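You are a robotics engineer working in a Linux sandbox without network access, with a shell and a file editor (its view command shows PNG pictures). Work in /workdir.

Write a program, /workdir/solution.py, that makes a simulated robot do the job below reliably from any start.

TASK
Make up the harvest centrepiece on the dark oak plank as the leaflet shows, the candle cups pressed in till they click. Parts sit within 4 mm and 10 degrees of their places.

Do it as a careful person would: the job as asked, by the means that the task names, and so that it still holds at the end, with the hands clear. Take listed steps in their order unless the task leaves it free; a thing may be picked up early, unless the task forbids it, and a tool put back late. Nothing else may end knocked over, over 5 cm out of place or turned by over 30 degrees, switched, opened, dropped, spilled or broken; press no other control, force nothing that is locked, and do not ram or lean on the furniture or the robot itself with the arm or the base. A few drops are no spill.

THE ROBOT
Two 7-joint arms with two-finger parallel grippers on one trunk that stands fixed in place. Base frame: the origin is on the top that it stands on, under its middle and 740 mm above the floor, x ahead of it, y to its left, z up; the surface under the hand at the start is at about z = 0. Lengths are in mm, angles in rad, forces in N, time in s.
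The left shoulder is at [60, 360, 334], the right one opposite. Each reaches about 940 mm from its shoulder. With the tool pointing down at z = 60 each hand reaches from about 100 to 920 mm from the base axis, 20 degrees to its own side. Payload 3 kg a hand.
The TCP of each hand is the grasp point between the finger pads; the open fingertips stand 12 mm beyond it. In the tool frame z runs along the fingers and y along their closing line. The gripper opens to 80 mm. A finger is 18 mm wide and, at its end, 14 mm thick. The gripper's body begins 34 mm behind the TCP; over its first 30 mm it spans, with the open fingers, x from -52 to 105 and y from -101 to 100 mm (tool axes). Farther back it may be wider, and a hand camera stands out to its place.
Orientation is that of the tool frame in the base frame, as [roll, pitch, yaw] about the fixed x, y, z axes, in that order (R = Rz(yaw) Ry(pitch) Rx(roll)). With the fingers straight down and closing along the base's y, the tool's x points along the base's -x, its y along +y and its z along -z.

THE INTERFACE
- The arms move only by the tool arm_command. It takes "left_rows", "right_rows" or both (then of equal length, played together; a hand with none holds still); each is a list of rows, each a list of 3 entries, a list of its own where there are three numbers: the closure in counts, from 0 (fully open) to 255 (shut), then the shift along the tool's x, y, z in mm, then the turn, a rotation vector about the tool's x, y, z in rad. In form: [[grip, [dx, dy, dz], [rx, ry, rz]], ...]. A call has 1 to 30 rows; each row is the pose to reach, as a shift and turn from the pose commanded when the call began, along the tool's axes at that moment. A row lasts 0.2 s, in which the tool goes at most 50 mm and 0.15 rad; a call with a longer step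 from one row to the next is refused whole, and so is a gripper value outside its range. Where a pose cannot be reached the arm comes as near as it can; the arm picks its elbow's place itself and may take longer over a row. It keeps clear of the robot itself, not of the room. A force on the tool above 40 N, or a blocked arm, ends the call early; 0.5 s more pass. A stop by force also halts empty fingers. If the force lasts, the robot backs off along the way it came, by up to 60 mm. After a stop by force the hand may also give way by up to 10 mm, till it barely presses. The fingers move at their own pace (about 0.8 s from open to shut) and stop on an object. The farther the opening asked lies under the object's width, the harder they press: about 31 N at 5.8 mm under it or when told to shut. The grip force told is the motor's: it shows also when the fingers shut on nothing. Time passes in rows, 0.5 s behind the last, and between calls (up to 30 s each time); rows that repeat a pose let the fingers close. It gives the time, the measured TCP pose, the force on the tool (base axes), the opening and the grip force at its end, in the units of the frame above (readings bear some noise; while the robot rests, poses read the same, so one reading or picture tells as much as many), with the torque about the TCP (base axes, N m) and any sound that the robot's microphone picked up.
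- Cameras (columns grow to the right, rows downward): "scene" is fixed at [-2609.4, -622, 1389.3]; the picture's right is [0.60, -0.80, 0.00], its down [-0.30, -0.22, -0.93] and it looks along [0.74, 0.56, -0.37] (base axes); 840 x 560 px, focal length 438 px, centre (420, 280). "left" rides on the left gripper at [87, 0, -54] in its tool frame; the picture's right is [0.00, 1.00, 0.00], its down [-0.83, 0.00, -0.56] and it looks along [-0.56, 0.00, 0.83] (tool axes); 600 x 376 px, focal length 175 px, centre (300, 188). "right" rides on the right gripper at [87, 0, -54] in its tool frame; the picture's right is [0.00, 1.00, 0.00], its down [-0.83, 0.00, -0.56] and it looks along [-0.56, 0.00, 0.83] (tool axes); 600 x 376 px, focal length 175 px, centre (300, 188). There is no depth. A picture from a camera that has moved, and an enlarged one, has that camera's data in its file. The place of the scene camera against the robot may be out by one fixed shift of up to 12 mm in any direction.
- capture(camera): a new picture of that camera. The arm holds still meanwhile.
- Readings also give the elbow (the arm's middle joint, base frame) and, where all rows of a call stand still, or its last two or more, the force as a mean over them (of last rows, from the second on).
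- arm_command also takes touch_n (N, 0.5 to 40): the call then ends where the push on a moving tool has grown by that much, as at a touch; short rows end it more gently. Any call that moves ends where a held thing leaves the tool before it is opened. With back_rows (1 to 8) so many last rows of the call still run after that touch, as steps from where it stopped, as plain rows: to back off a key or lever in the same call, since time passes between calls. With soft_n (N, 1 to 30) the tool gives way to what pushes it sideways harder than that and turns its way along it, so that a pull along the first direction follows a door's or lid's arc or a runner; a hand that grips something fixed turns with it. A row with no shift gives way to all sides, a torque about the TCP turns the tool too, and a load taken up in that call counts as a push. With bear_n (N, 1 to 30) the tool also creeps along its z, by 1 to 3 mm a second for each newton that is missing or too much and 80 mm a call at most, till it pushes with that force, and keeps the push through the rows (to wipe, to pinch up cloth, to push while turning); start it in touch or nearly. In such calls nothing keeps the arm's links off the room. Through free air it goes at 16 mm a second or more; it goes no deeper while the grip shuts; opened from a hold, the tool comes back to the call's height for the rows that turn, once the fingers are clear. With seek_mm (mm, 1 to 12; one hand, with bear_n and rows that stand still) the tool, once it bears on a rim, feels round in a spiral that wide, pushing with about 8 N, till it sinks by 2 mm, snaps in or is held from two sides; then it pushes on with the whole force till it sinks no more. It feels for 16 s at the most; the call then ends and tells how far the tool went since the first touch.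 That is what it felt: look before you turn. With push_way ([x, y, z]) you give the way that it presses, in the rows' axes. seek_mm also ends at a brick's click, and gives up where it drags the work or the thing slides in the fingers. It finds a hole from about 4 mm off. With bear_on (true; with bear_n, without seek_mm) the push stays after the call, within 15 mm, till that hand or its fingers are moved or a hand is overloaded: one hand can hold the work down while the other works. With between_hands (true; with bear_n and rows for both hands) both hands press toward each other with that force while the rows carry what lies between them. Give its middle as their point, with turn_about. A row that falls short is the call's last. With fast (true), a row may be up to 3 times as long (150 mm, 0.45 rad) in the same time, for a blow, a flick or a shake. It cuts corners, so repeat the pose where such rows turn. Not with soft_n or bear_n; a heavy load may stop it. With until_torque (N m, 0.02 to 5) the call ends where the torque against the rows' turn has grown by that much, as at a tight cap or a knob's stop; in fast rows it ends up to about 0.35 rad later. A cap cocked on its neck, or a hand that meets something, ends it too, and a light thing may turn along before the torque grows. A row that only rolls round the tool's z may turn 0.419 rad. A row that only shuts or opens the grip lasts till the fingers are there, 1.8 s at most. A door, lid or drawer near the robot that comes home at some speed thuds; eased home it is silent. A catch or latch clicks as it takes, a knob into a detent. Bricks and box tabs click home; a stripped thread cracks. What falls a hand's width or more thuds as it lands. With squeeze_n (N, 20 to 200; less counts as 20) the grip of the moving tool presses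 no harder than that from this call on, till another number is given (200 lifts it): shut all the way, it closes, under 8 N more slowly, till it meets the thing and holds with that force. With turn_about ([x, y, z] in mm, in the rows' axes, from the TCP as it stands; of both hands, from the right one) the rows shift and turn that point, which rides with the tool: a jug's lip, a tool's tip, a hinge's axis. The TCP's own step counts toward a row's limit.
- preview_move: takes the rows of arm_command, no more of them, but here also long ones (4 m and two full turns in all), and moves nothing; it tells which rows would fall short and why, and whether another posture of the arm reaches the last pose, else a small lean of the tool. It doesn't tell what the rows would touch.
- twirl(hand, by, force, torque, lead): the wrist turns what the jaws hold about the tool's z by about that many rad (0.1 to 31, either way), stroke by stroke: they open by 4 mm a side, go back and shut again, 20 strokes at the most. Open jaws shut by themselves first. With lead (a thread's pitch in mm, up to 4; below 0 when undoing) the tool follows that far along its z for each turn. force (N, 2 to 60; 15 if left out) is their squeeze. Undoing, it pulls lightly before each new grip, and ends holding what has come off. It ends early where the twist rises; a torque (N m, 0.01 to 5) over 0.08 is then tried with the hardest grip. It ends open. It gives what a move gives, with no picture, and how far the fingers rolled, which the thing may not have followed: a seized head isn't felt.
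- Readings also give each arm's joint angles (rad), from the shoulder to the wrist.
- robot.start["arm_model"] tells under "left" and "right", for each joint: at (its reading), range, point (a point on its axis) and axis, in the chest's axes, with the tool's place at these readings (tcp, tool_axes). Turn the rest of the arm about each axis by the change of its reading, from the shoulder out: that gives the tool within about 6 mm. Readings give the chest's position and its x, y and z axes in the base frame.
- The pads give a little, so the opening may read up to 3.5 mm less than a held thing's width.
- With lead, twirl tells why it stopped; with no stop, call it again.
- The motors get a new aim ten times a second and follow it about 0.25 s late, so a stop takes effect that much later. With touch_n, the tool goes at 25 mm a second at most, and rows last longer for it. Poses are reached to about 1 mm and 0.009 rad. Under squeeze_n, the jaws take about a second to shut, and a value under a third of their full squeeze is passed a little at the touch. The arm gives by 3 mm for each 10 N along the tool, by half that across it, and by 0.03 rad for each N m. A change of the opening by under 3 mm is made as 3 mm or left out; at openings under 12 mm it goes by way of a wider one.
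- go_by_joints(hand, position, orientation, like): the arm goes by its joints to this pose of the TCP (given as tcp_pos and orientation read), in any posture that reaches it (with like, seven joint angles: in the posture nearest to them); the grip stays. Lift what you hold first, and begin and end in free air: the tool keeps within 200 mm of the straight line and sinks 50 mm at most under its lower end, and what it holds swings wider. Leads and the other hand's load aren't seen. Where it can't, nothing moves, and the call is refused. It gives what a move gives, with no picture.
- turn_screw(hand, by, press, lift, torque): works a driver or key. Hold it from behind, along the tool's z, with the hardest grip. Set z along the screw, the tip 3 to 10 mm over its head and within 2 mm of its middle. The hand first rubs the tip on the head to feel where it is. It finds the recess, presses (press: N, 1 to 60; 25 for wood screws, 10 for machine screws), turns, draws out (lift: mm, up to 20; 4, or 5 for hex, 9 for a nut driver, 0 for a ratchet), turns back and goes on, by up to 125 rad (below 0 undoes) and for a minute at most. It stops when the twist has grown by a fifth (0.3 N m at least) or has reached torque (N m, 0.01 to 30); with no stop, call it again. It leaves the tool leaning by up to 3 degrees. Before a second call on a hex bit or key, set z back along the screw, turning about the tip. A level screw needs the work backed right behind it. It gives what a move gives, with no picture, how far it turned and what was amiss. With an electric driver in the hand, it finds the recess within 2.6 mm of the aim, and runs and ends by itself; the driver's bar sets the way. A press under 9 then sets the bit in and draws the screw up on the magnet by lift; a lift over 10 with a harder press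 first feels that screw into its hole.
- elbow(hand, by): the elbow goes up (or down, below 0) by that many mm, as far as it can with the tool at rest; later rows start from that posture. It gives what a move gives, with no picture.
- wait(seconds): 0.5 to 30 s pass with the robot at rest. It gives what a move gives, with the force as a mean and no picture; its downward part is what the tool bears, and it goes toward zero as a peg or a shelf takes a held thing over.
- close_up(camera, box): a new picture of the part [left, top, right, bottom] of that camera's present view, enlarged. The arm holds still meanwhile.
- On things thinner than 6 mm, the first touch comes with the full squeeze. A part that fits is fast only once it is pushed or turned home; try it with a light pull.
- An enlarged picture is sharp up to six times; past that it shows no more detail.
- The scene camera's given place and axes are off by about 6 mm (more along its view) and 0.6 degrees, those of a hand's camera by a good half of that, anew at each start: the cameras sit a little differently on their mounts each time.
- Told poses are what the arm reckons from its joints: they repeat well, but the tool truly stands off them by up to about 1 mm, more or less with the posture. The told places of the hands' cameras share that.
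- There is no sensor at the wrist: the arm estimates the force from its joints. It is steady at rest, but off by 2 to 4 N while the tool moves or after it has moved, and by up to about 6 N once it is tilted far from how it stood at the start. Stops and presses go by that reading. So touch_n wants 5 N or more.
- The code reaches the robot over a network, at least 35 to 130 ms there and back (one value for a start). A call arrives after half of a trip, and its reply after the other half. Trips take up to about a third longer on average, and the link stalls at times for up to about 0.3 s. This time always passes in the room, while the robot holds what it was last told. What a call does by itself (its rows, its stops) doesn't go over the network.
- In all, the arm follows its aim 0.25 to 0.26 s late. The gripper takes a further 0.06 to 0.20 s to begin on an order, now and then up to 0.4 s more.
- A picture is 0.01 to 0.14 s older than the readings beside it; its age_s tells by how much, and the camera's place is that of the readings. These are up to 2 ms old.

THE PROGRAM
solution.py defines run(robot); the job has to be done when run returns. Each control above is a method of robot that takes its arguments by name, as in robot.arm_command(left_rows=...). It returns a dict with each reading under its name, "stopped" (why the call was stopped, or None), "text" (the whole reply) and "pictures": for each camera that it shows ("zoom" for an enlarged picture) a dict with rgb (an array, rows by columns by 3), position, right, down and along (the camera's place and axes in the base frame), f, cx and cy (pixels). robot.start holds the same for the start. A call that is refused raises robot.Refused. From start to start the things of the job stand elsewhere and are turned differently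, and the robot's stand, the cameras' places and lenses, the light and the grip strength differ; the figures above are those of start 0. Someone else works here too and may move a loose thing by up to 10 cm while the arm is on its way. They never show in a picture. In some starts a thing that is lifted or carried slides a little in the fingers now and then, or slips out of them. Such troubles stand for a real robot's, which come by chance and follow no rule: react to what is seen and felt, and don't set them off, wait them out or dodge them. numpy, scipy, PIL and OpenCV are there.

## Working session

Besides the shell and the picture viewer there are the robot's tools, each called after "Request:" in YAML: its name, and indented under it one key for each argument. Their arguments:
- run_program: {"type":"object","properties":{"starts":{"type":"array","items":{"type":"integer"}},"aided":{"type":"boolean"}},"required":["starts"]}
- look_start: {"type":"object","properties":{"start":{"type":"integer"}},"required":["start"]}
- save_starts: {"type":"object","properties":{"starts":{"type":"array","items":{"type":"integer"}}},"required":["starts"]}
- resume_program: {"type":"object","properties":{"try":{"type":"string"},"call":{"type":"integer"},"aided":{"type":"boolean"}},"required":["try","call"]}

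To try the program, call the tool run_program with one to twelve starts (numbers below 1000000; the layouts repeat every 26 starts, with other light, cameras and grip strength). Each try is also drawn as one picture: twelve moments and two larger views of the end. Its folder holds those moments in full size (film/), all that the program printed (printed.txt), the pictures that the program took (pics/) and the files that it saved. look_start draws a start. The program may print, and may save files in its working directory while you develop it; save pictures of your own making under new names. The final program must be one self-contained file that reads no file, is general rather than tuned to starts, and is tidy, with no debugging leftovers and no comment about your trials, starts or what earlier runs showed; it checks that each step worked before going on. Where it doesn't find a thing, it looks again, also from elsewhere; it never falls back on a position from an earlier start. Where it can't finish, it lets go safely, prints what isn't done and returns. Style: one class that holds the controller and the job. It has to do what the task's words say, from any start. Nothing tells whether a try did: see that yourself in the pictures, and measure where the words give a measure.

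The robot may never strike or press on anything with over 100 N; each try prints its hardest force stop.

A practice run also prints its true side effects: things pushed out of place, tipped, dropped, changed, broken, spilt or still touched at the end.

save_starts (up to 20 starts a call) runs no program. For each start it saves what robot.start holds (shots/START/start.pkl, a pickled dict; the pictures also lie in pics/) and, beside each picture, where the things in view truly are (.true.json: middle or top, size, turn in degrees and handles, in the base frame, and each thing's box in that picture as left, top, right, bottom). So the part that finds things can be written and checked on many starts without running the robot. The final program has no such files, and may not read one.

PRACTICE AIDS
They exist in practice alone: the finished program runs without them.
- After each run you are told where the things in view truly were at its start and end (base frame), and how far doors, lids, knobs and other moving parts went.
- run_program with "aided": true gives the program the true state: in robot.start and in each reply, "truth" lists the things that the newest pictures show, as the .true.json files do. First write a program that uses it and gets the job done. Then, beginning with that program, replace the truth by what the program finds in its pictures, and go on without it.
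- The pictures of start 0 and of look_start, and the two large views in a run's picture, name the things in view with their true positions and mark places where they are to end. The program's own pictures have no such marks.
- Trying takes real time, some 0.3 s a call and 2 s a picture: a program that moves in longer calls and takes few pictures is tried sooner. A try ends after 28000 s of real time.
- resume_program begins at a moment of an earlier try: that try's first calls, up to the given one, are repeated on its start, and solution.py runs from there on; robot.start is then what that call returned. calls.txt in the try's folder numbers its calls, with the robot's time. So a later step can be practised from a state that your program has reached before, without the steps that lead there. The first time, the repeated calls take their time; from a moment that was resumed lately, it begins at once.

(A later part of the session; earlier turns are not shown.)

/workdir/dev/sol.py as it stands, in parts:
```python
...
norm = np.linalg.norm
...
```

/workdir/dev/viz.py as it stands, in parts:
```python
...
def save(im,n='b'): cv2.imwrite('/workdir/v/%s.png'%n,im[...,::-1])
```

```bash
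cd /workdir && head -3 runs/032_start66/calls.txt | cut -c1-200; awk '{t=$0} /./{print}' runs/032_start66/calls.txt | sed -n '640,770p' | cut -c1-150
```

```text
1 1.0 s arm_command
2 1.9 s arm_command
3 5.1 s go_by_joints
640 1156.6 s close_up
641 1158.1 s go_by_joints
642 1161.2 s go_by_joints
643 1162.4 s arm_command
644 1163.5 s arm_command
645 1170.1 s arm_command
646 1171.3 s arm_command
647 1172.7 s arm_command
648 1173.7 s arm_command
649 1175.0 s arm_command
650 1176.8 s arm_command
651 1178.0 s arm_command
652 1179.0 s go_by_joints
653 1180.0 s go_by_joints
654 1182.6 s go_by_joints
655 1185.1 s go_by_joints
656 1187.3 s go_by_joints
657 1188.4 s wait
658 1188.5 s close_up
659 1190.5 s go_by_joints
660 1194.5 s go_by_joints
661 1195.6 s wait
662 1195.7 s close_up
663 1197.0 s go_by_joints
664 1200.0 s go_by_joints
665 1202.9 s go_by_joints
666 1204.0 s wait
667 1204.0 s close_up
668 1205.1 s go_by_joints
669 1210.4 s go_by_joints
670 1211.5 s wait
671 1211.5 s close_up
672 1217.8 s go_by_joints
673 1218.8 s wait
674 1218.9 s close_up
675 1222.8 s go_by_joints
676 1225.3 s go_by_joints
677 1230.7 s arm_command
678 1233.6 s go_by_joints
679 1236.5 s go_by_joints
680 1237.6 s go_by_joints
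681 1239.0 s arm_command
682 1240.0 s wait
683 1240.1 s close_up
684 1241.1 s arm_command
685 1246.1 s arm_command
686 1248.4 s arm_command
687 1249.6 s arm_command
688 1250.9 s arm_command
689 1252.7 s arm_command
690 1254.3 s arm_command
691 1256.0 s go_by_joints
692 1259.9 s go_by_joints
693 1261.8 s go_by_joints
694 1266.3 s arm_command
695 1270.3 s arm_command
696 1271.7 s arm_command
697 1273.4 s arm_command
698 1274.6 s arm_command
699 1276.5 s go_by_joints
700 1277.6 s wait
701 1277.7 s close_up
702 1280.5 s go_by_joints
703 1281.5 s wait
704 1281.6 s close_up
705 1283.4 s go_by_joints
706 1285.6 s go_by_joints
707 1286.6 s wait
708 1286.7 s close_up
709 1289.3 s go_by_joints
710 1293.6 s go_by_joints
711 1296.0 s arm_command
712 1298.2 s go_by_joints
713 1300.5 s go_by_joints
714 1301.9 s arm_command
715 1303.0 s wait
716 1303.0 s close_up
717 1304.1 s arm_command
718 1309.4 s arm_command
719 1310.2 s arm_command
720 1312.2 s arm_command
721 1313.7 s arm_command
722 1315.1 s arm_command
723 1316.9 s arm_command
724 1318.5 s arm_command
725 1321.4 s go_by_joints
726 1324.3 s go_by_joints
727 1326.9 s go_by_joints
728 1328.5 s go_by_joints
729 1329.9 s go_by_joints
730 1332.6 s arm_command
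731 1335.9 s go_by_joints
732 1336.8 s go_by_joints
733 1337.9 s wait
734 1338.0 s close_up
735 1339.0 s go_by_joints
736 1340.8 s go_by_joints
737 1342.5 s go_by_joints
738 1343.4 s go_by_joints
739 1344.5 s wait
740 1344.6 s close_up
741 1346.0 s go_by_joints
742 1348.5 s go_by_joints
743 1351.0 s go_by_joints
744 1352.0 s arm_command
745 1353.2 s arm_command
746 1354.1 s arm_command
747 1355.1 s arm_command
748 1361.7 s arm_command
749 1362.8 s arm_command
750 1364.2 s arm_command
751 1365.2 s arm_command
752 1366.8 s arm_command
753 1368.5 s arm_command
754 1369.7 s arm_command
755 1371.7 s go_by_joints
756 1374.4 s go_by_joints
757 1376.9 s go_by_joints
758 1377.9 s wait
759 1378.0 s close_up
760 1379.2 s go_by_joints
761 1382.0 s go_by_joints
762 1383.2 s go_by_joints
763 1384.3 s wait
764 1384.4 s close_up
765 1387.0 s go_by_joints
766 1389.5 s go_by_joints
767 1392.9 s go_by_joints
768 1393.9 s wait
769 1394.0 s close_up
770 1396.2 s go_by_joints
```

```bash
cd /workdir && cat > solution.py <<'E'
def run(robot):
    s = robot.wait(seconds=0.5)
    print({k: v for k, v in s.items() if k.startswith("right")})
E
```

```text
(no output)
```

Request:
resume_program:
  try: "032_start66"
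  call: 717

```text
start 66: the program ran to its end; ended at 1300 s after 1 calls; force stops 0; side effects: cp green broken; picture: runs/033_start66/film.png
truly, at the start (base frame, mm): oak plank middle [345.0, 101.0, 23.0], turned -80.0 degrees; short candle middle [366.0, 477.0, 63.0], turned -94.0 degrees; tall candle middle [371.0, 551.0, 83.0], turned -94.0 degrees; short candle middle [360.0, 402.0, 63.0], turned -94.0 degrees; white gourd middle [236.0, -372.0, 30.0], turned 129.0 degrees; orange gourd middle [458.0, -174.0, 28.0], turned -68.0 degrees; green gourd middle [284.0, -29.0, 28.0], turned -177.0 degrees; striped gourd middle [472.0, -239.0, 26.0], turned 23.0 degrees; heather posy middle [568.0, -276.0, 14.0], turned 41.0 degrees; heather posy middle [143.0, -101.0, 14.0], turned -41.0 degrees; candle cup middle [420.0, 332.0, 21.0], turned -11.0 degrees; centrepiece leaflet middle [586.0, 217.0, 133.0], turned -93.0 degrees; candle block middle [331.0, 479.0, 17.0], turned -94.0 degrees; gourd block middle [325.0, -235.0, 17.0], turned -90.0 degrees
truly, at the end (base frame, mm): oak plank middle [345.0, 101.0, 23.0], turned -80.0 degrees; short candle middle [397.0, -22.0, 107.0], turned 157.0 degrees; tall candle middle [374.0, 106.0, 127.0], turned -178.0 degrees; short candle middle [351.0, 234.0, 107.0], turned -23.0 degrees; white gourd middle [294.0, 219.0, 53.0], turned -141.0 degrees; orange gourd middle [308.0, 138.0, 51.0], turned 180.0 degrees; green gourd middle [557.0, -123.0, 19.0], turned -5.0 degrees; striped gourd middle [472.0, -239.0, 26.0], turned 23.0 degrees; heather posy middle [363.0, 167.0, 81.0], turned 74.0 degrees; heather posy middle [384.0, 42.0, 81.0], turned 139.0 degrees; candle cup middle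 [396.0, -22.0, 51.0], turned -173.0 degrees; candle cup middle [373.0, 106.0, 51.0], turned -139.0 degrees; candle cup middle [350.0, 234.0, 51.0], turned -29.0 degrees; gourd block middle [325.0, -235.0, 17.0], turned -90.0 degrees; centrepiece leaflet middle [586.0, 217.0, 133.0], turned -93.0 degrees
{'right_tcp_pos': [528.1, -115.7, 80.7], 'right_orientation': [2.751, 0.454, 2.08], 'right_ft_force': [-2.4, 1.1, 1.0], 'right_mean force': [-2.61, 1.11, 0.93], 'right_ft_torque': [-0.08, -0.02, -0.11], 'right_opening': 62.0, 'right_grip_force': 0.0, 'right_joint angles': [1.567, 0.705, -0.88, 2.484, 0.265, -0.082, 1.592], 'right_elbow': [123.9, -115.0, 541.0]}
```

Request:
resume_program:
  try: "032_start66"
  call: 685

```text
start 66: the program ran to its end; ended at 1244 s after 1 calls; force stops 0; side effects: none; picture: runs/034_start66/film.png
truly, at the start (base frame, mm): oak plank middle [345.0, 101.0, 23.0], turned -80.0 degrees; short candle middle [366.0, 477.0, 63.0], turned -94.0 degrees; tall candle middle [371.0, 551.0, 83.0], turned -94.0 degrees; short candle middle [360.0, 402.0, 63.0], turned -94.0 degrees; white gourd middle [236.0, -372.0, 30.0], turned 129.0 degrees; orange gourd middle [458.0, -174.0, 28.0], turned -68.0 degrees; green gourd middle [284.0, -29.0, 28.0], turned -177.0 degrees; striped gourd middle [472.0, -239.0, 26.0], turned 23.0 degrees; heather posy middle [568.0, -276.0, 14.0], turned 41.0 degrees; heather posy middle [143.0, -101.0, 14.0], turned -41.0 degrees; candle cup middle [420.0, 332.0, 21.0], turned -11.0 degrees; centrepiece leaflet middle [586.0, 217.0, 133.0], turned -93.0 degrees; candle block middle [331.0, 479.0, 17.0], turned -94.0 degrees; gourd block middle [325.0, -235.0, 17.0], turned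 -90.0 degrees
truly, at the end (base frame, mm): oak plank middle [345.0, 101.0, 23.0], turned -80.0 degrees; short candle middle [397.0, -22.0, 107.0], turned 157.0 degrees; tall candle middle [374.0, 106.0, 127.0], turned -178.0 degrees; short candle middle [351.0, 234.0, 107.0], turned -23.0 degrees; white gourd middle [294.0, 219.0, 53.0], turned -141.0 degrees; orange gourd middle [308.0, 138.0, 51.0], turned 180.0 degrees; green gourd middle [284.0, -29.0, 28.0], turned -177.0 degrees; striped gourd middle [472.0, -239.0, 26.0], turned 23.0 degrees; heather posy middle [363.0, 167.0, 81.0], turned 74.0 degrees; heather posy middle [384.0, 42.0, 81.0], turned 139.0 degrees; candle cup middle [396.0, -22.0, 51.0], turned -173.0 degrees; candle cup middle [373.0, 106.0, 51.0], turned -139.0 degrees; candle cup middle [350.0, 234.0, 51.0], turned -29.0 degrees; gourd block middle [325.0, -235.0, 17.0], turned -90.0 degrees; centrepiece leaflet middle [586.0, 217.0, 133.0], turned -93.0 degrees
{'right_tcp_pos': [276.9, -35.8, 27.4], 'right_orientation': [2.763, -0.908, 0.758], 'right_ft_force': [-1.8, 4.3, 0.1], 'right_mean force': [-1.73, 4.42, 0.15], 'right_ft_torque': [-0.24, 0.13, -0.49], 'right_opening': 61.8, 'right_grip_force': 0.0, 'right_joint angles': [0.508, 0.478, 0.628, 2.723, -2.241, 1.154, -0.508], 'right_elbow': [215.0, -218.1, 584.1]}
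```

```bash
cd /workdir && cat > /tmp/probe.py <<'E'
import numpy as np
from scipy.spatial.transform import Rotation
H="right"
class P:
    def __init__(s,robot): s.r=robot; s.s=robot.start; s.g=int(round(255*(1-62/80)))
    def shift(s,by,step=20,rest=0,**o):
        by=np.array(by,float); R=Rotation.from_euler("xyz",s.s[H+"_orientation"]).as_matrix()
        n=int(np.clip(np.ceil(np.linalg.norm(by)/step),1,30-rest))
        rows=[[s.g,(R.T@by*k).tolist(),[0,0,0]] for k in np.minimum(1,np.arange(1,n+rest+1)/n)]
        s.s=s.r.arm_command(**{H+"_rows":rows},**o); t=s.s
        print(s.g,by,t[H+"_tcp_pos"],"open",t[H+"_opening"],"grip",t[H+"_grip_force"],t.get(H+"_mean force",t[H+"_ft_force"]),t["stopped"],t.get("heard"))
    def jaws(s,o,**k):
        s.g=int(round(255*(1-o/80))); s.shift((0,0,0),rest=2,**k)
def run(robot):
    p=P(robot)
E
cp /tmp/probe.py dev/probe.py; (cat dev/probe.py; cat <<'E'
    p.jaws(45); p.jaws(41.8); p.jaws(38.6)
E
) > solution.py
```

```text
(no output)
```

Request:
resume_program:
  try: "032_start66"
  call: 685

```text
start 66: the program ran to its end; ended at 1247 s after 3 calls; force stops 0; side effects: cp green broken; cp green is still touched; picture: runs/035_start66/film.png
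truly, at the start (base frame, mm): oak plank middle [345.0, 101.0, 23.0], turned -80.0 degrees; short candle middle [366.0, 477.0, 63.0], turned -94.0 degrees; tall candle middle [371.0, 551.0, 83.0], turned -94.0 degrees; short candle middle [360.0, 402.0, 63.0], turned -94.0 degrees; white gourd middle [236.0, -372.0, 30.0], turned 129.0 degrees; orange gourd middle [458.0, -174.0, 28.0], turned -68.0 degrees; green gourd middle [284.0, -29.0, 28.0], turned -177.0 degrees; striped gourd middle [472.0, -239.0, 26.0], turned 23.0 degrees; heather posy middle [568.0, -276.0, 14.0], turned 41.0 degrees; heather posy middle [143.0, -101.0, 14.0], turned -41.0 degrees; candle cup middle [420.0, 332.0, 21.0], turned -11.0 degrees; centrepiece leaflet middle [586.0, 217.0, 133.0], turned -93.0 degrees; candle block middle [331.0, 479.0, 17.0], turned -94.0 degrees; gourd block middle [325.0, -235.0, 17.0], turned -90.0 degrees
truly, at the end (base frame, mm): oak plank middle [345.0, 101.0, 23.0], turned -80.0 degrees; short candle middle [397.0, -22.0, 107.0], turned 157.0 degrees; tall candle middle [374.0, 106.0, 127.0], turned -178.0 degrees; short candle middle [351.0, 234.0, 107.0], turned -23.0 degrees; white gourd middle [294.0, 219.0, 53.0], turned -141.0 degrees; orange gourd middle [308.0, 138.0, 51.0], turned 180.0 degrees; green gourd middle [284.0, -30.0, 28.0], turned -177.0 degrees; striped gourd middle [472.0, -239.0, 26.0], turned 23.0 degrees; heather posy middle [363.0, 167.0, 81.0], turned 74.0 degrees; heather posy middle [384.0, 42.0, 81.0], turned 139.0 degrees; candle cup middle [396.0, -22.0, 51.0], turned -173.0 degrees; candle cup middle [373.0, 106.0, 51.0], turned -139.0 degrees; candle cup middle [350.0, 234.0, 51.0], turned -29.0 degrees;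 gourd block middle [325.0, -235.0, 17.0], turned -90.0 degrees; centrepiece leaflet middle [586.0, 217.0, 133.0], turned -93.0 degrees
112 [0. 0. 0.] [276.9, -35.8, 27.3] open 45.0 grip 0.2 [-1.84, 4.3, 0.37] None None
122 [0. 0. 0.] [276.9, -35.7, 27.4] open 40.8 grip 5.6 [-2.18, 3.78, 0.72] None None
132 [0. 0. 0.] [276.9, -35.7, 27.4] open 40.0 grip 10.2 [-2.18, 3.85, 0.83] None None
```

```bash
cd /workdir && sh dev/lg.sh 027_44 | sed -n '/===== green/,/===== striped/p'; python3 - <<'E'
import glob,re
for f in sorted(glob.glob('/workdir/runs/0[23]*_start*/log.txt')):
    L=open(f).read().split('\n'); plans=[]
    for i,l in enumerate(L):
        m=re.search(r'examine (\w+ gourd).*tilt (\S+)',l)
        if m: cur=(m[1],m[2]); plans=[]
        elif 'examine' in l: cur=None
        m=re.search(r'[LR](\d+)/l\S+',l)
        if m and ('direct' in l or 'stopover' in l): plans.append((int(m[1]),m[0]))
        if ' shut ' in l and cur and plans:
            p=min(plans)[1]
            if not re.search('/s-?0/',p): print(f[14:25],cur,p,l[8:27])
E
```

```text
1339 ===== green gourd 7 t 1255.8 cpu 114.51
examine green gourd [210.56 -104.7 22.1] [1.48 -4.24 -2.08] tilt 92.41 fit 0.79 31
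direct 0 44 [0] L6/l38,56/a56/s0/h0.1/o18/w44
check 106 1.28 0.53
shut 39.8 18.5 [0.54 0.1 0.23] [-1.34 1.44 1.69]
over L3/l56/a56/s0/h0.1/o12/w44 
measured green gourd [1.74 -1.35 0.06] 1.78 fit 0.24 open 38.8 sep 53 32
 push 2.7/-1 1.5/-0 0.6/1
verify green gourd [0.86 0.98 -0.59] 4.22 fit 0.54 33
1433 ===== striped gourd 8 t 1359.4 cpu 119.61
025_start36 ('white gourd', '55.09') L25/l23,26/a-32/s20/h0.8/o18/w46  shut 40.7 18.4 [-0
025_start39 ('white gourd', '54.94') L16/l16,26/a-16/s38/h3.5/o18/w46  shut 38.5 17.4 [-0
025_start39 ('green gourd', '145.77') R13/l25,61/a128/s20/h2.0/o18/w44  shut 43.0 16.9 [-0
025_start48 ('green gourd', '129.36') L15/l24,47/a112/s38/h3.5/o18/w44  shut 42.8 17.7 [-0
026_start34 ('orange gourd', '55.21') L12/l9,10/a-48/s-20/h1.0/o18/w47  shut 42.6 18.7 [-0
026_start34 ('green gourd', '145.46') R13/l35,58/a112/s-20/h1.0/o18/w44  shut 42.8 17.0 [-0
026_start35 ('orange gourd', '53.85') L15/l10,12/a24/s38/h3.0/o18/w47  shut 38.2 17.9 [-0
026_start37 ('white gourd', '138.67') L28/l55,38/a-96/s-20/h1.0/o18/w46  shut 41.0 17.0 [-0
026_start37 ('white gourd', '53.78') L24/l10,15/a-40/s-20/h0.8/o18/w46  shut 40.8 16.5 [ 0
026_start40 ('green gourd', '140.07') R14/l55,43/a-104/s20/h2.0/o18/w44  shut 42.3 17.9 [-0
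027_start27 ('green gourd', '146.77') R16/l61,38/a-128/s20/h2.0/o18/w44  shut 42.1 15.5 [-0
027_start37 ('white gourd', '138.24') L29/l25,26/a120/s-20/h2.0/o6/w46  shut 40.7 16.7 [-0
027_start44 ('orange gourd', '55.04') L13/l9,10/a48/s-20/h0.8/o18/w47  shut 41.5 17.8 [ 0
027_start55 ('striped gourd', '143.42') R18/l54,42/a-144/s-38/h4.1/o18/w46  shut 40.0 16.6 [-0
032_start55 ('striped gourd', '143.4') R23/l54,42/a-144/s-38/h4.1/o18/w46  shut 40.3 12.7 [-0
032_start65 ('green gourd', '145.77') R14/l45,43/a-104/s-20/h2.0/o6/w44  shut 44.0 8.1 [ 1.
032_start66 ('green gourd', '140.65') R13/l55,43/a-104/s20/h2.0/o18/w44  shut 40.0 10.3 [0.
032_start72 ('green gourd', '94.53') R11/l19,18/a72/s38/h3.0/o18/w44  shut 40.9 20.1 [-0
032_start72 ('green gourd', '89.32') R10/l12,24/a80/s38/h3.0/o18/w44  shut 38.0 22.2 [ 0
032_start72 ('green gourd', '84.06') R10/l13,18/a72/s38/h3.0/o18/w44  shut 38.6 14.9 [-0
032_start74 ('green gourd', '129.2') L15/l16,56/a120/s38/h3.5/o18/w44  shut 43.7 12.7 [-0
```

```bash
cd /workdir && (cat dev/probe.py; cat <<'E'
    p.jaws(45); p.jaws(41.8)
    print(p.s["text"])
    z=robot.close_up(camera=H,box=[220,130,380,230])
    print([t for t in z["truth"] if "green" in str(t)])
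    from PIL import Image
    Image.fromarray(z["pictures"]["zoom"]["rgb"]).save("/workdir/v/g1.png")
E
) > solution.py
```

```text
(no output)
```

Request:
resume_program:
  try: "032_start66"
  call: 685
  aided: true

```text
start 66: the program ran to its end; ended at 1246 s after 3 calls; force stops 0; side effects: cp green broken; cp green is still touched; picture: runs/036_start66/film.png
truly, at the start (base frame, mm): oak plank middle [345.0, 101.0, 23.0], turned -80.0 degrees; short candle middle [366.0, 477.0, 63.0], turned -94.0 degrees; tall candle middle [371.0, 551.0, 83.0], turned -94.0 degrees; short candle middle [360.0, 402.0, 63.0], turned -94.0 degrees; white gourd middle [236.0, -372.0, 30.0], turned 129.0 degrees; orange gourd middle [458.0, -174.0, 28.0], turned -68.0 degrees; green gourd middle [284.0, -29.0, 28.0], turned -177.0 degrees; striped gourd middle [472.0, -239.0, 26.0], turned 23.0 degrees; heather posy middle [568.0, -276.0, 14.0], turned 41.0 degrees; heather posy middle [143.0, -101.0, 14.0], turned -41.0 degrees; candle cup middle [420.0, 332.0, 21.0], turned -11.0 degrees; centrepiece leaflet middle [586.0, 217.0, 133.0], turned -93.0 degrees; candle block middle [331.0, 479.0, 17.0], turned -94.0 degrees; gourd block middle [325.0, -235.0, 17.0], turned -90.0 degrees
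truly, at the end (base frame, mm): oak plank middle [345.0, 101.0, 23.0], turned -80.0 degrees; short candle middle [397.0, -22.0, 107.0], turned 157.0 degrees; tall candle middle [374.0, 106.0, 127.0], turned -178.0 degrees; short candle middle [351.0, 234.0, 107.0], turned -23.0 degrees; white gourd middle [294.0, 219.0, 53.0], turned -141.0 degrees; orange gourd middle [308.0, 138.0, 51.0], turned 180.0 degrees; green gourd middle [284.0, -30.0, 28.0], turned -177.0 degrees; striped gourd middle [472.0, -239.0, 26.0], turned 23.0 degrees; heather posy middle [363.0, 167.0, 81.0], turned 74.0 degrees; heather posy middle [384.0, 42.0, 81.0], turned 139.0 degrees; candle cup middle [396.0, -22.0, 51.0], turned -173.0 degrees; candle cup middle [373.0, 106.0, 51.0], turned -139.0 degrees; candle cup middle [350.0, 234.0, 51.0], turned -29.0 degrees; gourd block middle [325.0, -235.0, 17.0], turned -90.0 degrees; centrepiece leaflet middle [586.0, 217.0, 133.0], turned -93.0 degrees
112 [0. 0. 0.] [276.9, -35.8, 27.3] open 45.0 grip 0.2 [-1.84, 4.3, 0.37] None None
122 [0. 0. 0.] [276.9, -35.7, 27.4] open 40.8 grip 5.6 [-2.18, 3.78, 0.72] None None
time: 1245.9
left_tcp_pos: [426.3, 613.3, 471.0]
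left_orientation: [-3.117, -0.119, 2.627]
left_ft_force: [-0.2, -1.1, 1.1]
left_mean force: [-0.07, -1.02, 1.05]
left_ft_torque: [-0.22, 0.11, 0.23]
left_opening: 57.5
left_grip_force: 0.2
left_joint angles: [0.716, -0.661, -0.941, 1.997, -0.569, 1.684, -0.628]
left_elbow: [-14.2, 512.0, 613.0]
right_tcp_pos: [276.9, -35.7, 27.4]
right_orientation: [2.775, -0.906, 0.747]
right_ft_force: [-2.1, 4.1, 0.9]
right_mean force: [-2.18, 3.78, 0.72]
right_ft_torque: [-0.33, 0.12, -0.46]
right_opening: 40.8
right_grip_force: 5.6
right_joint angles: [0.503, 0.475, 0.628, 2.723, -2.246, 1.143, -0.504]
right_elbow: [215.0, -219.1, 585.1]
right joints allow a turn about the tool's z of: [3.316, -3.316]
chest position: [-0.1, 0.2, 334.0]
chest axes: [[1.0, 0.0, 0.0], [0.0, 1.0, 0.0], [0.0, 0.0, 1.0]]
[{'name': 'green gourd', 'centre': [284.0, -30.0, 28.0], 'size': [45.0, 47.0, 69.0], 'yaw': -177.0, 'tilt': 140, 'foot_top_z': [-17.0, 72.0]}]
```

```bash
cd /workdir && ls v/g1.png runs/036_start66 runs/036_start66/pics; (cat dev/probe.py; cat <<'E'
    p.jaws(45)
    z=robot.close_up(camera=H,box=[220,130,380,230])
    print([t for t in z["truth"] if "green" in str(t)])
E
) > solution.py
```

```text
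v/g1.png

runs/036_start66:
calls.txt
film
film.png
pics
printed.txt
solution.py

runs/036_start66/pics:
745_zoom.json
745_zoom.png
```

Request:
resume_program:
  try: "032_start66"
  call: 685
  aided: true

```text
start 66: the program ran to its end; ended at 1245 s after 2 calls; force stops 0; side effects: cp green broken; picture: runs/037_start66/film.png
truly, at the start (base frame, mm): oak plank middle [345.0, 101.0, 23.0], turned -80.0 degrees; short candle middle [366.0, 477.0, 63.0], turned -94.0 degrees; tall candle middle [371.0, 551.0, 83.0], turned -94.0 degrees; short candle middle [360.0, 402.0, 63.0], turned -94.0 degrees; white gourd middle [236.0, -372.0, 30.0], turned 129.0 degrees; orange gourd middle [458.0, -174.0, 28.0], turned -68.0 degrees; green gourd middle [284.0, -29.0, 28.0], turned -177.0 degrees; striped gourd middle [472.0, -239.0, 26.0], turned 23.0 degrees; heather posy middle [568.0, -276.0, 14.0], turned 41.0 degrees; heather posy middle [143.0, -101.0, 14.0], turned -41.0 degrees; candle cup middle [420.0, 332.0, 21.0], turned -11.0 degrees; centrepiece leaflet middle [586.0, 217.0, 133.0], turned -93.0 degrees; candle block middle [331.0, 479.0, 17.0], turned -94.0 degrees; gourd block middle [325.0, -235.0, 17.0], turned -90.0 degrees
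truly, at the end (base frame, mm): oak plank middle [345.0, 101.0, 23.0], turned -80.0 degrees; short candle middle [397.0, -22.0, 107.0], turned 157.0 degrees; tall candle middle [374.0, 106.0, 127.0], turned -178.0 degrees; short candle middle [351.0, 234.0, 107.0], turned -23.0 degrees; white gourd middle [294.0, 219.0, 53.0], turned -141.0 degrees; orange gourd middle [308.0, 138.0, 51.0], turned 180.0 degrees; green gourd middle [284.0, -30.0, 28.0], turned -177.0 degrees; striped gourd middle [472.0, -239.0, 26.0], turned 23.0 degrees; heather posy middle [363.0, 167.0, 81.0], turned 74.0 degrees; heather posy middle [384.0, 42.0, 81.0], turned 139.0 degrees; candle cup middle [396.0, -22.0, 51.0], turned -173.0 degrees; candle cup middle [373.0, 106.0, 51.0], turned -139.0 degrees; candle cup middle [350.0, 234.0, 51.0], turned -29.0 degrees; gourd block middle [325.0, -235.0, 17.0], turned -90.0 degrees; centrepiece leaflet middle [586.0, 217.0, 133.0], turned -93.0 degrees
112 [0. 0. 0.] [276.9, -35.8, 27.3] open 45.0 grip 0.2 [-1.84, 4.3, 0.37] None None
[{'name': 'green gourd', 'centre': [284.0, -30.0, 28.0], 'size': [45.0, 47.0, 69.0], 'yaw': -177.0, 'tilt': 140, 'foot_top_z': [-17.0, 72.0]}]
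```

View /workdir/v/g1.png

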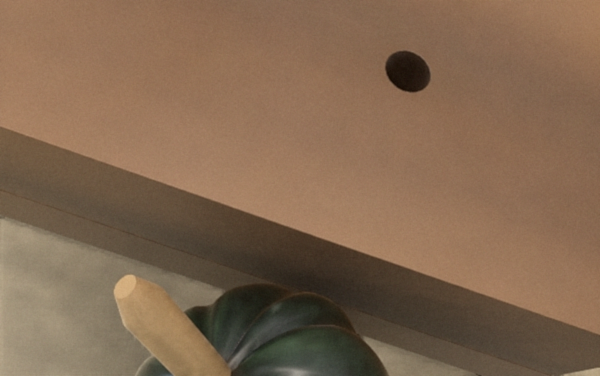

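```bash
cd /workdir && (cat dev/probe.py; cat <<'E'
    for o in (57.8,54.6,51.4,48.2,45): p.jaws(o)
    z=robot.capture(camera=H)
    from PIL import Image
    Image.fromarray(z["pictures"][H]["rgb"]).save("/workdir/v/g1.png")
    z=robot.close_up(camera=H,box=[200,190,400,315])
    Image.fromarray(z["pictures"]["zoom"]["rgb"]).save("/workdir/v/g2.png")
    print([t for t in z["truth"] if "green" in str(t)])
E
) > solution.py
```

```text
(no output)
```

Request:
resume_program:
  try: "032_start66"
  call: 685
  aided: true

```text
start 66: the program ran to its end; ended at 1249 s after 7 calls; force stops 0; side effects: cp green is still touched; picture: runs/038_start66/film.png
truly, at the start (base frame, mm): oak plank middle [345.0, 101.0, 23.0], turned -80.0 degrees; short candle middle [366.0, 477.0, 63.0], turned -94.0 degrees; tall candle middle [371.0, 551.0, 83.0], turned -94.0 degrees; short candle middle [360.0, 402.0, 63.0], turned -94.0 degrees; white gourd middle [236.0, -372.0, 30.0], turned 129.0 degrees; orange gourd middle [458.0, -174.0, 28.0], turned -68.0 degrees; green gourd middle [284.0, -29.0, 28.0], turned -177.0 degrees; striped gourd middle [472.0, -239.0, 26.0], turned 23.0 degrees; heather posy middle [568.0, -276.0, 14.0], turned 41.0 degrees; heather posy middle [143.0, -101.0, 14.0], turned -41.0 degrees; candle cup middle [420.0, 332.0, 21.0], turned -11.0 degrees; centrepiece leaflet middle [586.0, 217.0, 133.0], turned -93.0 degrees; candle block middle [331.0, 479.0, 17.0], turned -94.0 degrees; gourd block middle [325.0, -235.0, 17.0], turned -90.0 degrees
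truly, at the end (base frame, mm): oak plank middle [345.0, 101.0, 23.0], turned -80.0 degrees; short candle middle [397.0, -22.0, 107.0], turned 157.0 degrees; tall candle middle [374.0, 106.0, 127.0], turned -178.0 degrees; short candle middle [351.0, 234.0, 107.0], turned -23.0 degrees; white gourd middle [294.0, 219.0, 53.0], turned -141.0 degrees; orange gourd middle [308.0, 138.0, 51.0], turned 180.0 degrees; green gourd middle [285.0, -30.0, 28.0], turned -176.0 degrees; striped gourd middle [472.0, -239.0, 26.0], turned 23.0 degrees; heather posy middle [363.0, 167.0, 81.0], turned 74.0 degrees; heather posy middle [384.0, 42.0, 81.0], turned 139.0 degrees; candle cup middle [396.0, -22.0, 51.0], turned -173.0 degrees; candle cup middle [373.0, 106.0, 51.0], turned -139.0 degrees; candle cup middle [350.0, 234.0, 51.0], turned -29.0 degrees; gourd block middle [325.0, -235.0, 17.0], turned -90.0 degrees; centrepiece leaflet middle [586.0, 217.0, 133.0], turned -93.0 degrees
71 [0. 0. 0.] [276.8, -35.8, 27.2] open 57.8 grip 0.0 [-1.73, 4.42, 0.15] None None
81 [0. 0. 0.] [276.8, -35.8, 27.2] open 54.8 grip 0.1 [-1.72, 4.39, 0.12] None None
91 [0. 0. 0.] [276.7, -35.8, 27.1] open 51.8 grip 0.1 [-1.72, 4.44, 0.13] None None
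101 [0. 0. 0.] [276.7, -35.8, 27.1] open 48.8 grip 0.0 [-1.72, 4.44, 0.15] None None
112 [0. 0. 0.] [276.7, -35.8, 27.1] open 45.0 grip 1.8 [-1.55, 4.39, 0.36] None None
[{'name': 'green gourd', 'centre': [285.0, -30.0, 28.0], 'size': [45.0, 47.0, 69.0], 'yaw': -176.0, 'tilt': 141, 'foot_top_z': [-17.0, 73.0]}]
```

View /workdir/v/g2.png

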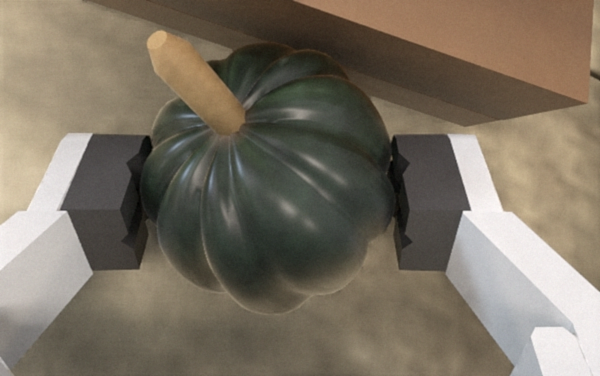

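```bash
cd /workdir && (cat dev/probe.py; cat <<'E'
    for o in (51.4,48.2,45,41.8,38.6): p.jaws(o)
    p.shift((0,0,30),5); p.shift((0,0,60),12)
    for o in (35.4,32.2,29): p.jaws(o)
E
) > solution.py
```

```text
(no output)
```

Request:
resume_program:
  try: "032_start66"
  call: 685

```text
start 66: the program ran to its end; ended at 1256 s after 10 calls; force stops 0; side effects: cp green is still touched; picture: runs/039_start66/film.png
truly, at the start (base frame, mm): oak plank middle [345.0, 101.0, 23.0], turned -80.0 degrees; short candle middle [366.0, 477.0, 63.0], turned -94.0 degrees; tall candle middle [371.0, 551.0, 83.0], turned -94.0 degrees; short candle middle [360.0, 402.0, 63.0], turned -94.0 degrees; white gourd middle [236.0, -372.0, 30.0], turned 129.0 degrees; orange gourd middle [458.0, -174.0, 28.0], turned -68.0 degrees; green gourd middle [284.0, -29.0, 28.0], turned -177.0 degrees; striped gourd middle [472.0, -239.0, 26.0], turned 23.0 degrees; heather posy middle [568.0, -276.0, 14.0], turned 41.0 degrees; heather posy middle [143.0, -101.0, 14.0], turned -41.0 degrees; candle cup middle [420.0, 332.0, 21.0], turned -11.0 degrees; centrepiece leaflet middle [586.0, 217.0, 133.0], turned -93.0 degrees; candle block middle [331.0, 479.0, 17.0], turned -94.0 degrees; gourd block middle [325.0, -235.0, 17.0], turned -90.0 degrees
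truly, at the end (base frame, mm): oak plank middle [345.0, 101.0, 23.0], turned -80.0 degrees; short candle middle [397.0, -22.0, 107.0], turned 157.0 degrees; tall candle middle [374.0, 106.0, 127.0], turned -178.0 degrees; short candle middle [351.0, 234.0, 107.0], turned -23.0 degrees; white gourd middle [294.0, 219.0, 53.0], turned -141.0 degrees; orange gourd middle [308.0, 138.0, 51.0], turned 180.0 degrees; green gourd middle [285.0, -30.0, 117.0], turned -177.0 degrees; striped gourd middle [472.0, -239.0, 26.0], turned 23.0 degrees; heather posy middle [363.0, 167.0, 81.0], turned 74.0 degrees; heather posy middle [384.0, 42.0, 81.0], turned 139.0 degrees; candle cup middle [396.0, -22.0, 51.0], turned -173.0 degrees; candle cup middle [373.0, 106.0, 51.0], turned -139.0 degrees; candle cup middle [350.0, 234.0, 51.0], turned -29.0 degrees; gourd block middle [325.0, -235.0, 17.0], turned -90.0 degrees; centrepiece leaflet middle [586.0, 217.0, 133.0], turned -93.0 degrees
91 [0. 0. 0.] [276.8, -35.8, 27.2] open 51.0 grip 0.0 [-1.73, 4.42, 0.15] None None
101 [0. 0. 0.] [276.8, -35.8, 27.2] open 48.0 grip 0.1 [-1.73, 4.41, 0.12] None None
112 [0. 0. 0.] [276.8, -35.8, 27.2] open 44.0 grip 4.8 [-1.65, 4.46, 0.39] stopped in row 3 (right hand): the held thing left the tool; the commanded pose is now the measured one None
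122 [0. 0. 0.] [276.8, -35.8, 27.3] open 43.0 grip 9.7 [-1.57, 4.48, 0.57] None None
132 [0. 0. 0.] [276.8, -35.8, 27.4] open 41.2 grip 16.3 [-1.52, 4.47, 0.54] None None
132 [ 0.  0. 30.] [276.5, -36.3, 57.1] open 41.0 grip 15.8 [-2.7, 3.1, -2.9] None None
132 [ 0.  0. 60.] [276.4, -35.8, 117.3] open 41.0 grip 15.7 [-0.4, 1.5, -2.1] None None
142 [0. 0. 0.] [276.5, -35.8, 116.9] open 40.5 grip 16.9 [-0.43, 1.59, -2.33] None None
152 [0. 0. 0.] [276.5, -35.9, 116.9] open 40.5 grip 16.4 [-0.42, 1.59, -2.33] None None
163 [0. 0. 0.] [276.5, -35.9, 116.9] open 40.5 grip 17.3 [-0.42, 1.58, -2.32] None None
```

```bash
cd /workdir && (cat dev/probe.py; cat <<'E'
    p.jaws(57.8,squeeze_n=200)
    for o in (54.6,51.4,48.2,45,41.8,38.6,35.4,32.2,29): p.jaws(o)
E
) > solution.py; python3 - <<'E'
import glob,re
for f in sorted(glob.glob('/workdir/runs/0[23][267]_start*/log.txt')):
    L=open(f).read().split('\n')
    for i,l in enumerate(L):
        if ' shut ' in l: sh=l[8:24]
        if 'not in the fingers' in l: print(f[14:25],l[15:-21],sh,'|',L[i-1][7:32])
E
```

```text
026_start31 the heather posy   shut 15.0 17.4  |   shift left [ 0.  0. 30.
026_start41 the white gourd   shut 42.3 17.6  | over R5/l32/a-32/s0/h0.6/
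027_start52 the heather posy   shut 15.0 18.1  |   shift right [ 0.  0. 30
027_start55 the candle cup   shut 28.1 27.1  | SWING right stopped (righ
032_start41 the heather posy   shut 15.0 16.5  |   shift right [ 0.  0. 60
032_start41 the tall candle   shut 21.0 25.3  |   shift left [ 0.  0. 60.
032_start52 the heather posy   shut 15.0 17.3  |   shift left [ 0.  0. 60.
032_start52 the green gourd   shut 42.5 15.0  | SWING right stopped (righ
032_start55 the white gourd   shut 43.6 14.5  | SWING left stopped (left 
032_start55 the green gourd   shut 43.6 7.5 [ |   shift left [ 0.  0. 60.
032_start68 the green gourd   shut 43.3 7.4 [ | SWING right stopped (righ
032_start72 the orange gourd   shut 43.5 11.5  | SWING left stopped (left 
032_start72 the green gourd   shut 40.9 20.1  |   shut 40.9 20.1 [-0.08 -
032_start72 the green gourd   shut 38.0 22.2  |   shut 38.0 22.2 [ 0.05 -
032_start72 the green gourd   shut 38.6 14.9  | SWING right stopped (righ
032_start72 the green gourd   shut 42.9 7.0 [ | SWING left stopped (left 
032_start73 the orange gourd   shut 43.7 12.8  | SWING right stopped (righ
032_start73 the green gourd   shut 43.1 7.2 [ | SWING right stopped (righ
```

Request:
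resume_program:
  try: "032_start66"
  call: 685

```text
start 66: the program ran to its end; ended at 1256 s after 10 calls; force stops 0; side effects: cp green broken; cp green is still touched; picture: runs/040_start66/film.png
truly, at the start (base frame, mm): oak plank middle [345.0, 101.0, 23.0], turned -80.0 degrees; short candle middle [366.0, 477.0, 63.0], turned -94.0 degrees; tall candle middle [371.0, 551.0, 83.0], turned -94.0 degrees; short candle middle [360.0, 402.0, 63.0], turned -94.0 degrees; white gourd middle [236.0, -372.0, 30.0], turned 129.0 degrees; orange gourd middle [458.0, -174.0, 28.0], turned -68.0 degrees; green gourd middle [284.0, -29.0, 28.0], turned -177.0 degrees; striped gourd middle [472.0, -239.0, 26.0], turned 23.0 degrees; heather posy middle [568.0, -276.0, 14.0], turned 41.0 degrees; heather posy middle [143.0, -101.0, 14.0], turned -41.0 degrees; candle cup middle [420.0, 332.0, 21.0], turned -11.0 degrees; centrepiece leaflet middle [586.0, 217.0, 133.0], turned -93.0 degrees; candle block middle [331.0, 479.0, 17.0], turned -94.0 degrees; gourd block middle [325.0, -235.0, 17.0], turned -90.0 degrees
truly, at the end (base frame, mm): oak plank middle [345.0, 101.0, 23.0], turned -80.0 degrees; short candle middle [397.0, -22.0, 107.0], turned 157.0 degrees; tall candle middle [374.0, 106.0, 127.0], turned -178.0 degrees; short candle middle [351.0, 234.0, 107.0], turned -23.0 degrees; white gourd middle [294.0, 219.0, 53.0], turned -141.0 degrees; orange gourd middle [308.0, 138.0, 51.0], turned 180.0 degrees; green gourd middle [285.0, -30.0, 28.0], turned -177.0 degrees; striped gourd middle [472.0, -239.0, 26.0], turned 23.0 degrees; heather posy middle [363.0, 167.0, 81.0], turned 74.0 degrees; heather posy middle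 [384.0, 42.0, 81.0], turned 139.0 degrees; candle cup middle [396.0, -22.0, 51.0], turned -173.0 degrees; candle cup middle [373.0, 106.0, 51.0], turned -139.0 degrees; candle cup middle [350.0, 234.0, 51.0], turned -29.0 degrees; gourd block middle [325.0, -235.0, 17.0], turned -90.0 degrees; centrepiece leaflet middle [586.0, 217.0, 133.0], turned -93.0 degrees
71 [0. 0. 0.] [276.8, -35.8, 27.2] open 57.8 grip 0.0 [-1.73, 4.42, 0.15] None None
81 [0. 0. 0.] [276.8, -35.8, 27.2] open 54.8 grip 0.1 [-1.72, 4.39, 0.12] None None
91 [0. 0. 0.] [276.7, -35.8, 27.1] open 51.8 grip 0.1 [-1.72, 4.44, 0.13] None None
101 [0. 0. 0.] [276.7, -35.8, 27.1] open 48.8 grip 0.0 [-1.72, 4.44, 0.15] None None
112 [0. 0. 0.] [276.7, -35.8, 27.1] open 45.0 grip 1.8 [-1.55, 4.39, 0.36] None None
122 [0. 0. 0.] [276.8, -35.9, 27.1] open 42.8 grip 9.3 [-0.64, 3.19, 2.28] None None
132 [0. 0. 0.] [276.8, -35.9, 27.3] open 40.5 grip 16.2 [-0.43, 3.07, 2.85] None None
142 [0. 0. 0.] [276.8, -35.9, 27.4] open 37.5 grip 14.8 [-0.36, 3.12, 2.92] None None
152 [0. 0. 0.] [276.8, -35.9, 27.5] open 35.2 grip 20.0 [-0.42, 3.02, 2.81] None None
163 [0. 0. 0.] [276.7, -36.0, 27.7] open 31.8 grip 20.6 [-0.84, 2.86, 5.51] None None
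```

```bash
cd /workdir && (sed 's/H="right"/H="left"/' dev/probe.py; cat <<'E'
    for o in (57.8,54.6,51.4,48.2,45,41.8,38.6,35.4,0): p.jaws(o)
    p.shift((0,0,30),5); p.shift((0,0,60),12); p.shift((0,0,0),rest=20)
E
) > solution.py
```

```text
(no output)
```

Request:
resume_program:
  try: "027_start44"
  call: 726

```text
start 44: the program ran to its end; ended at 1321 s after 12 calls; force stops 0; side effects: cp green broken; cp green is still touched; picture: runs/041_start44/film.png
truly, at the start (base frame, mm): oak plank middle [321.0, 130.0, 23.0], turned -86.0 degrees; short candle middle [381.0, 476.0, 63.0], turned -87.0 degrees; tall candle middle [377.0, 551.0, 83.0], turned -87.0 degrees; short candle middle [384.0, 402.0, 63.0], turned -87.0 degrees; white gourd middle [367.0, -402.0, 30.0], turned -122.0 degrees; orange gourd middle [229.0, -144.0, 18.0], turned -119.0 degrees; green gourd middle [209.0, -95.0, 22.0], turned -74.0 degrees; striped gourd middle [436.0, -42.0, 31.0], turned -106.0 degrees; heather posy middle [418.0, -111.0, 14.0], turned -112.0 degrees; heather posy middle [85.0, -137.0, 14.0], turned -141.0 degrees; candle cup middle [460.0, 388.0, 21.0], turned -176.0 degrees; candle cup middle [218.0, 358.0, 21.0], turned 106.0 degrees; candle cup middle [444.0, 119.0, 21.0], turned 29.0 degrees; centrepiece leaflet middle [642.0, 94.0, 133.0], turned -94.0 degrees; candle block middle [346.0, 475.0, 17.0], turned -87.0 degrees; gourd block middle [325.0, -235.0, 17.0], turned -90.0 degrees
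truly, at the end (base frame, mm): oak plank middle [321.0, 130.0, 23.0], turned -86.0 degrees; short candle middle [358.0, 3.0, 107.0], turned 171.0 degrees; tall candle middle [349.0, 133.0, 127.0], turned -150.0 degrees; short candle middle [340.0, 263.0, 106.0], turned -28.0 degrees; white gourd middle [282.0, 254.0, 53.0], turned 148.0 degrees; orange gourd middle [288.0, 170.0, 51.0], turned 93.0 degrees; green gourd middle [211.0, -98.0, 112.0], turned 164.0 degrees; striped gourd middle [436.0, -42.0, 31.0], turned -106.0 degrees; heather posy middle [340.0, 192.0, 81.0], turned -41.0 degrees; heather posy middle [351.0, 63.0, 81.0], turned -98.0 degrees; candle cup middle [358.0, 3.0, 51.0], turned -155.0 degrees; candle cup middle [349.0, 132.0, 51.0], turned -16.0 degrees; gourd block middle [325.0, -235.0, 17.0], turned -90.0 degrees
71 [0. 0. 0.] [209.9, -105.7, 24.8] open 57.5 grip 0.1 [-0.75, 0.84, 1.96] None None
81 [0. 0. 0.] [209.9, -105.7, 24.8] open 54.6 grip 0.2 [-0.75, 0.81, 2.0] None None
91 [0. 0. 0.] [209.9, -105.7, 24.7] open 51.5 grip 0.1 [-0.72, 0.8, 2.0] None None
101 [0. 0. 0.] [210.0, -105.7, 24.7] open 48.5 grip 0.1 [-0.73, 0.82, 1.99] None None
112 [0. 0. 0.] [210.0, -105.7, 24.7] open 44.9 grip 1.5 [-0.67, 0.79, 2.08] None None
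122 [0. 0. 0.] [210.0, -105.7, 24.6] open 42.8 grip 8.4 [-0.76, 0.82, 2.08] None None
132 [0. 0. 0.] [210.0, -105.7, 24.6] open 41.5 grip 14.1 [-0.8, 0.92, 2.1] None None
142 [0. 0. 0.] [210.0, -105.7, 24.6] open 39.6 grip 16.6 [-0.84, 0.88, 2.09] None None
255 [0. 0. 0.] [210.0, -105.7, 24.6] open 38.9 grip 16.7 [-0.77, 0.93, 2.07] None None
255 [ 0.  0. 30.] [210.5, -105.6, 55.3] open 38.9 grip 17.3 [-0.9, 1.2, 0.4] None None
255 [ 0.  0. 60.] [210.3, -105.5, 114.2] open 38.9 grip 17.7 [-0.6, 1.1, -0.5] None None
255 [0. 0. 0.] [210.3, -105.5, 114.5] open 38.9 grip 17.5 [-0.62, 1.07, -0.58] None None
```

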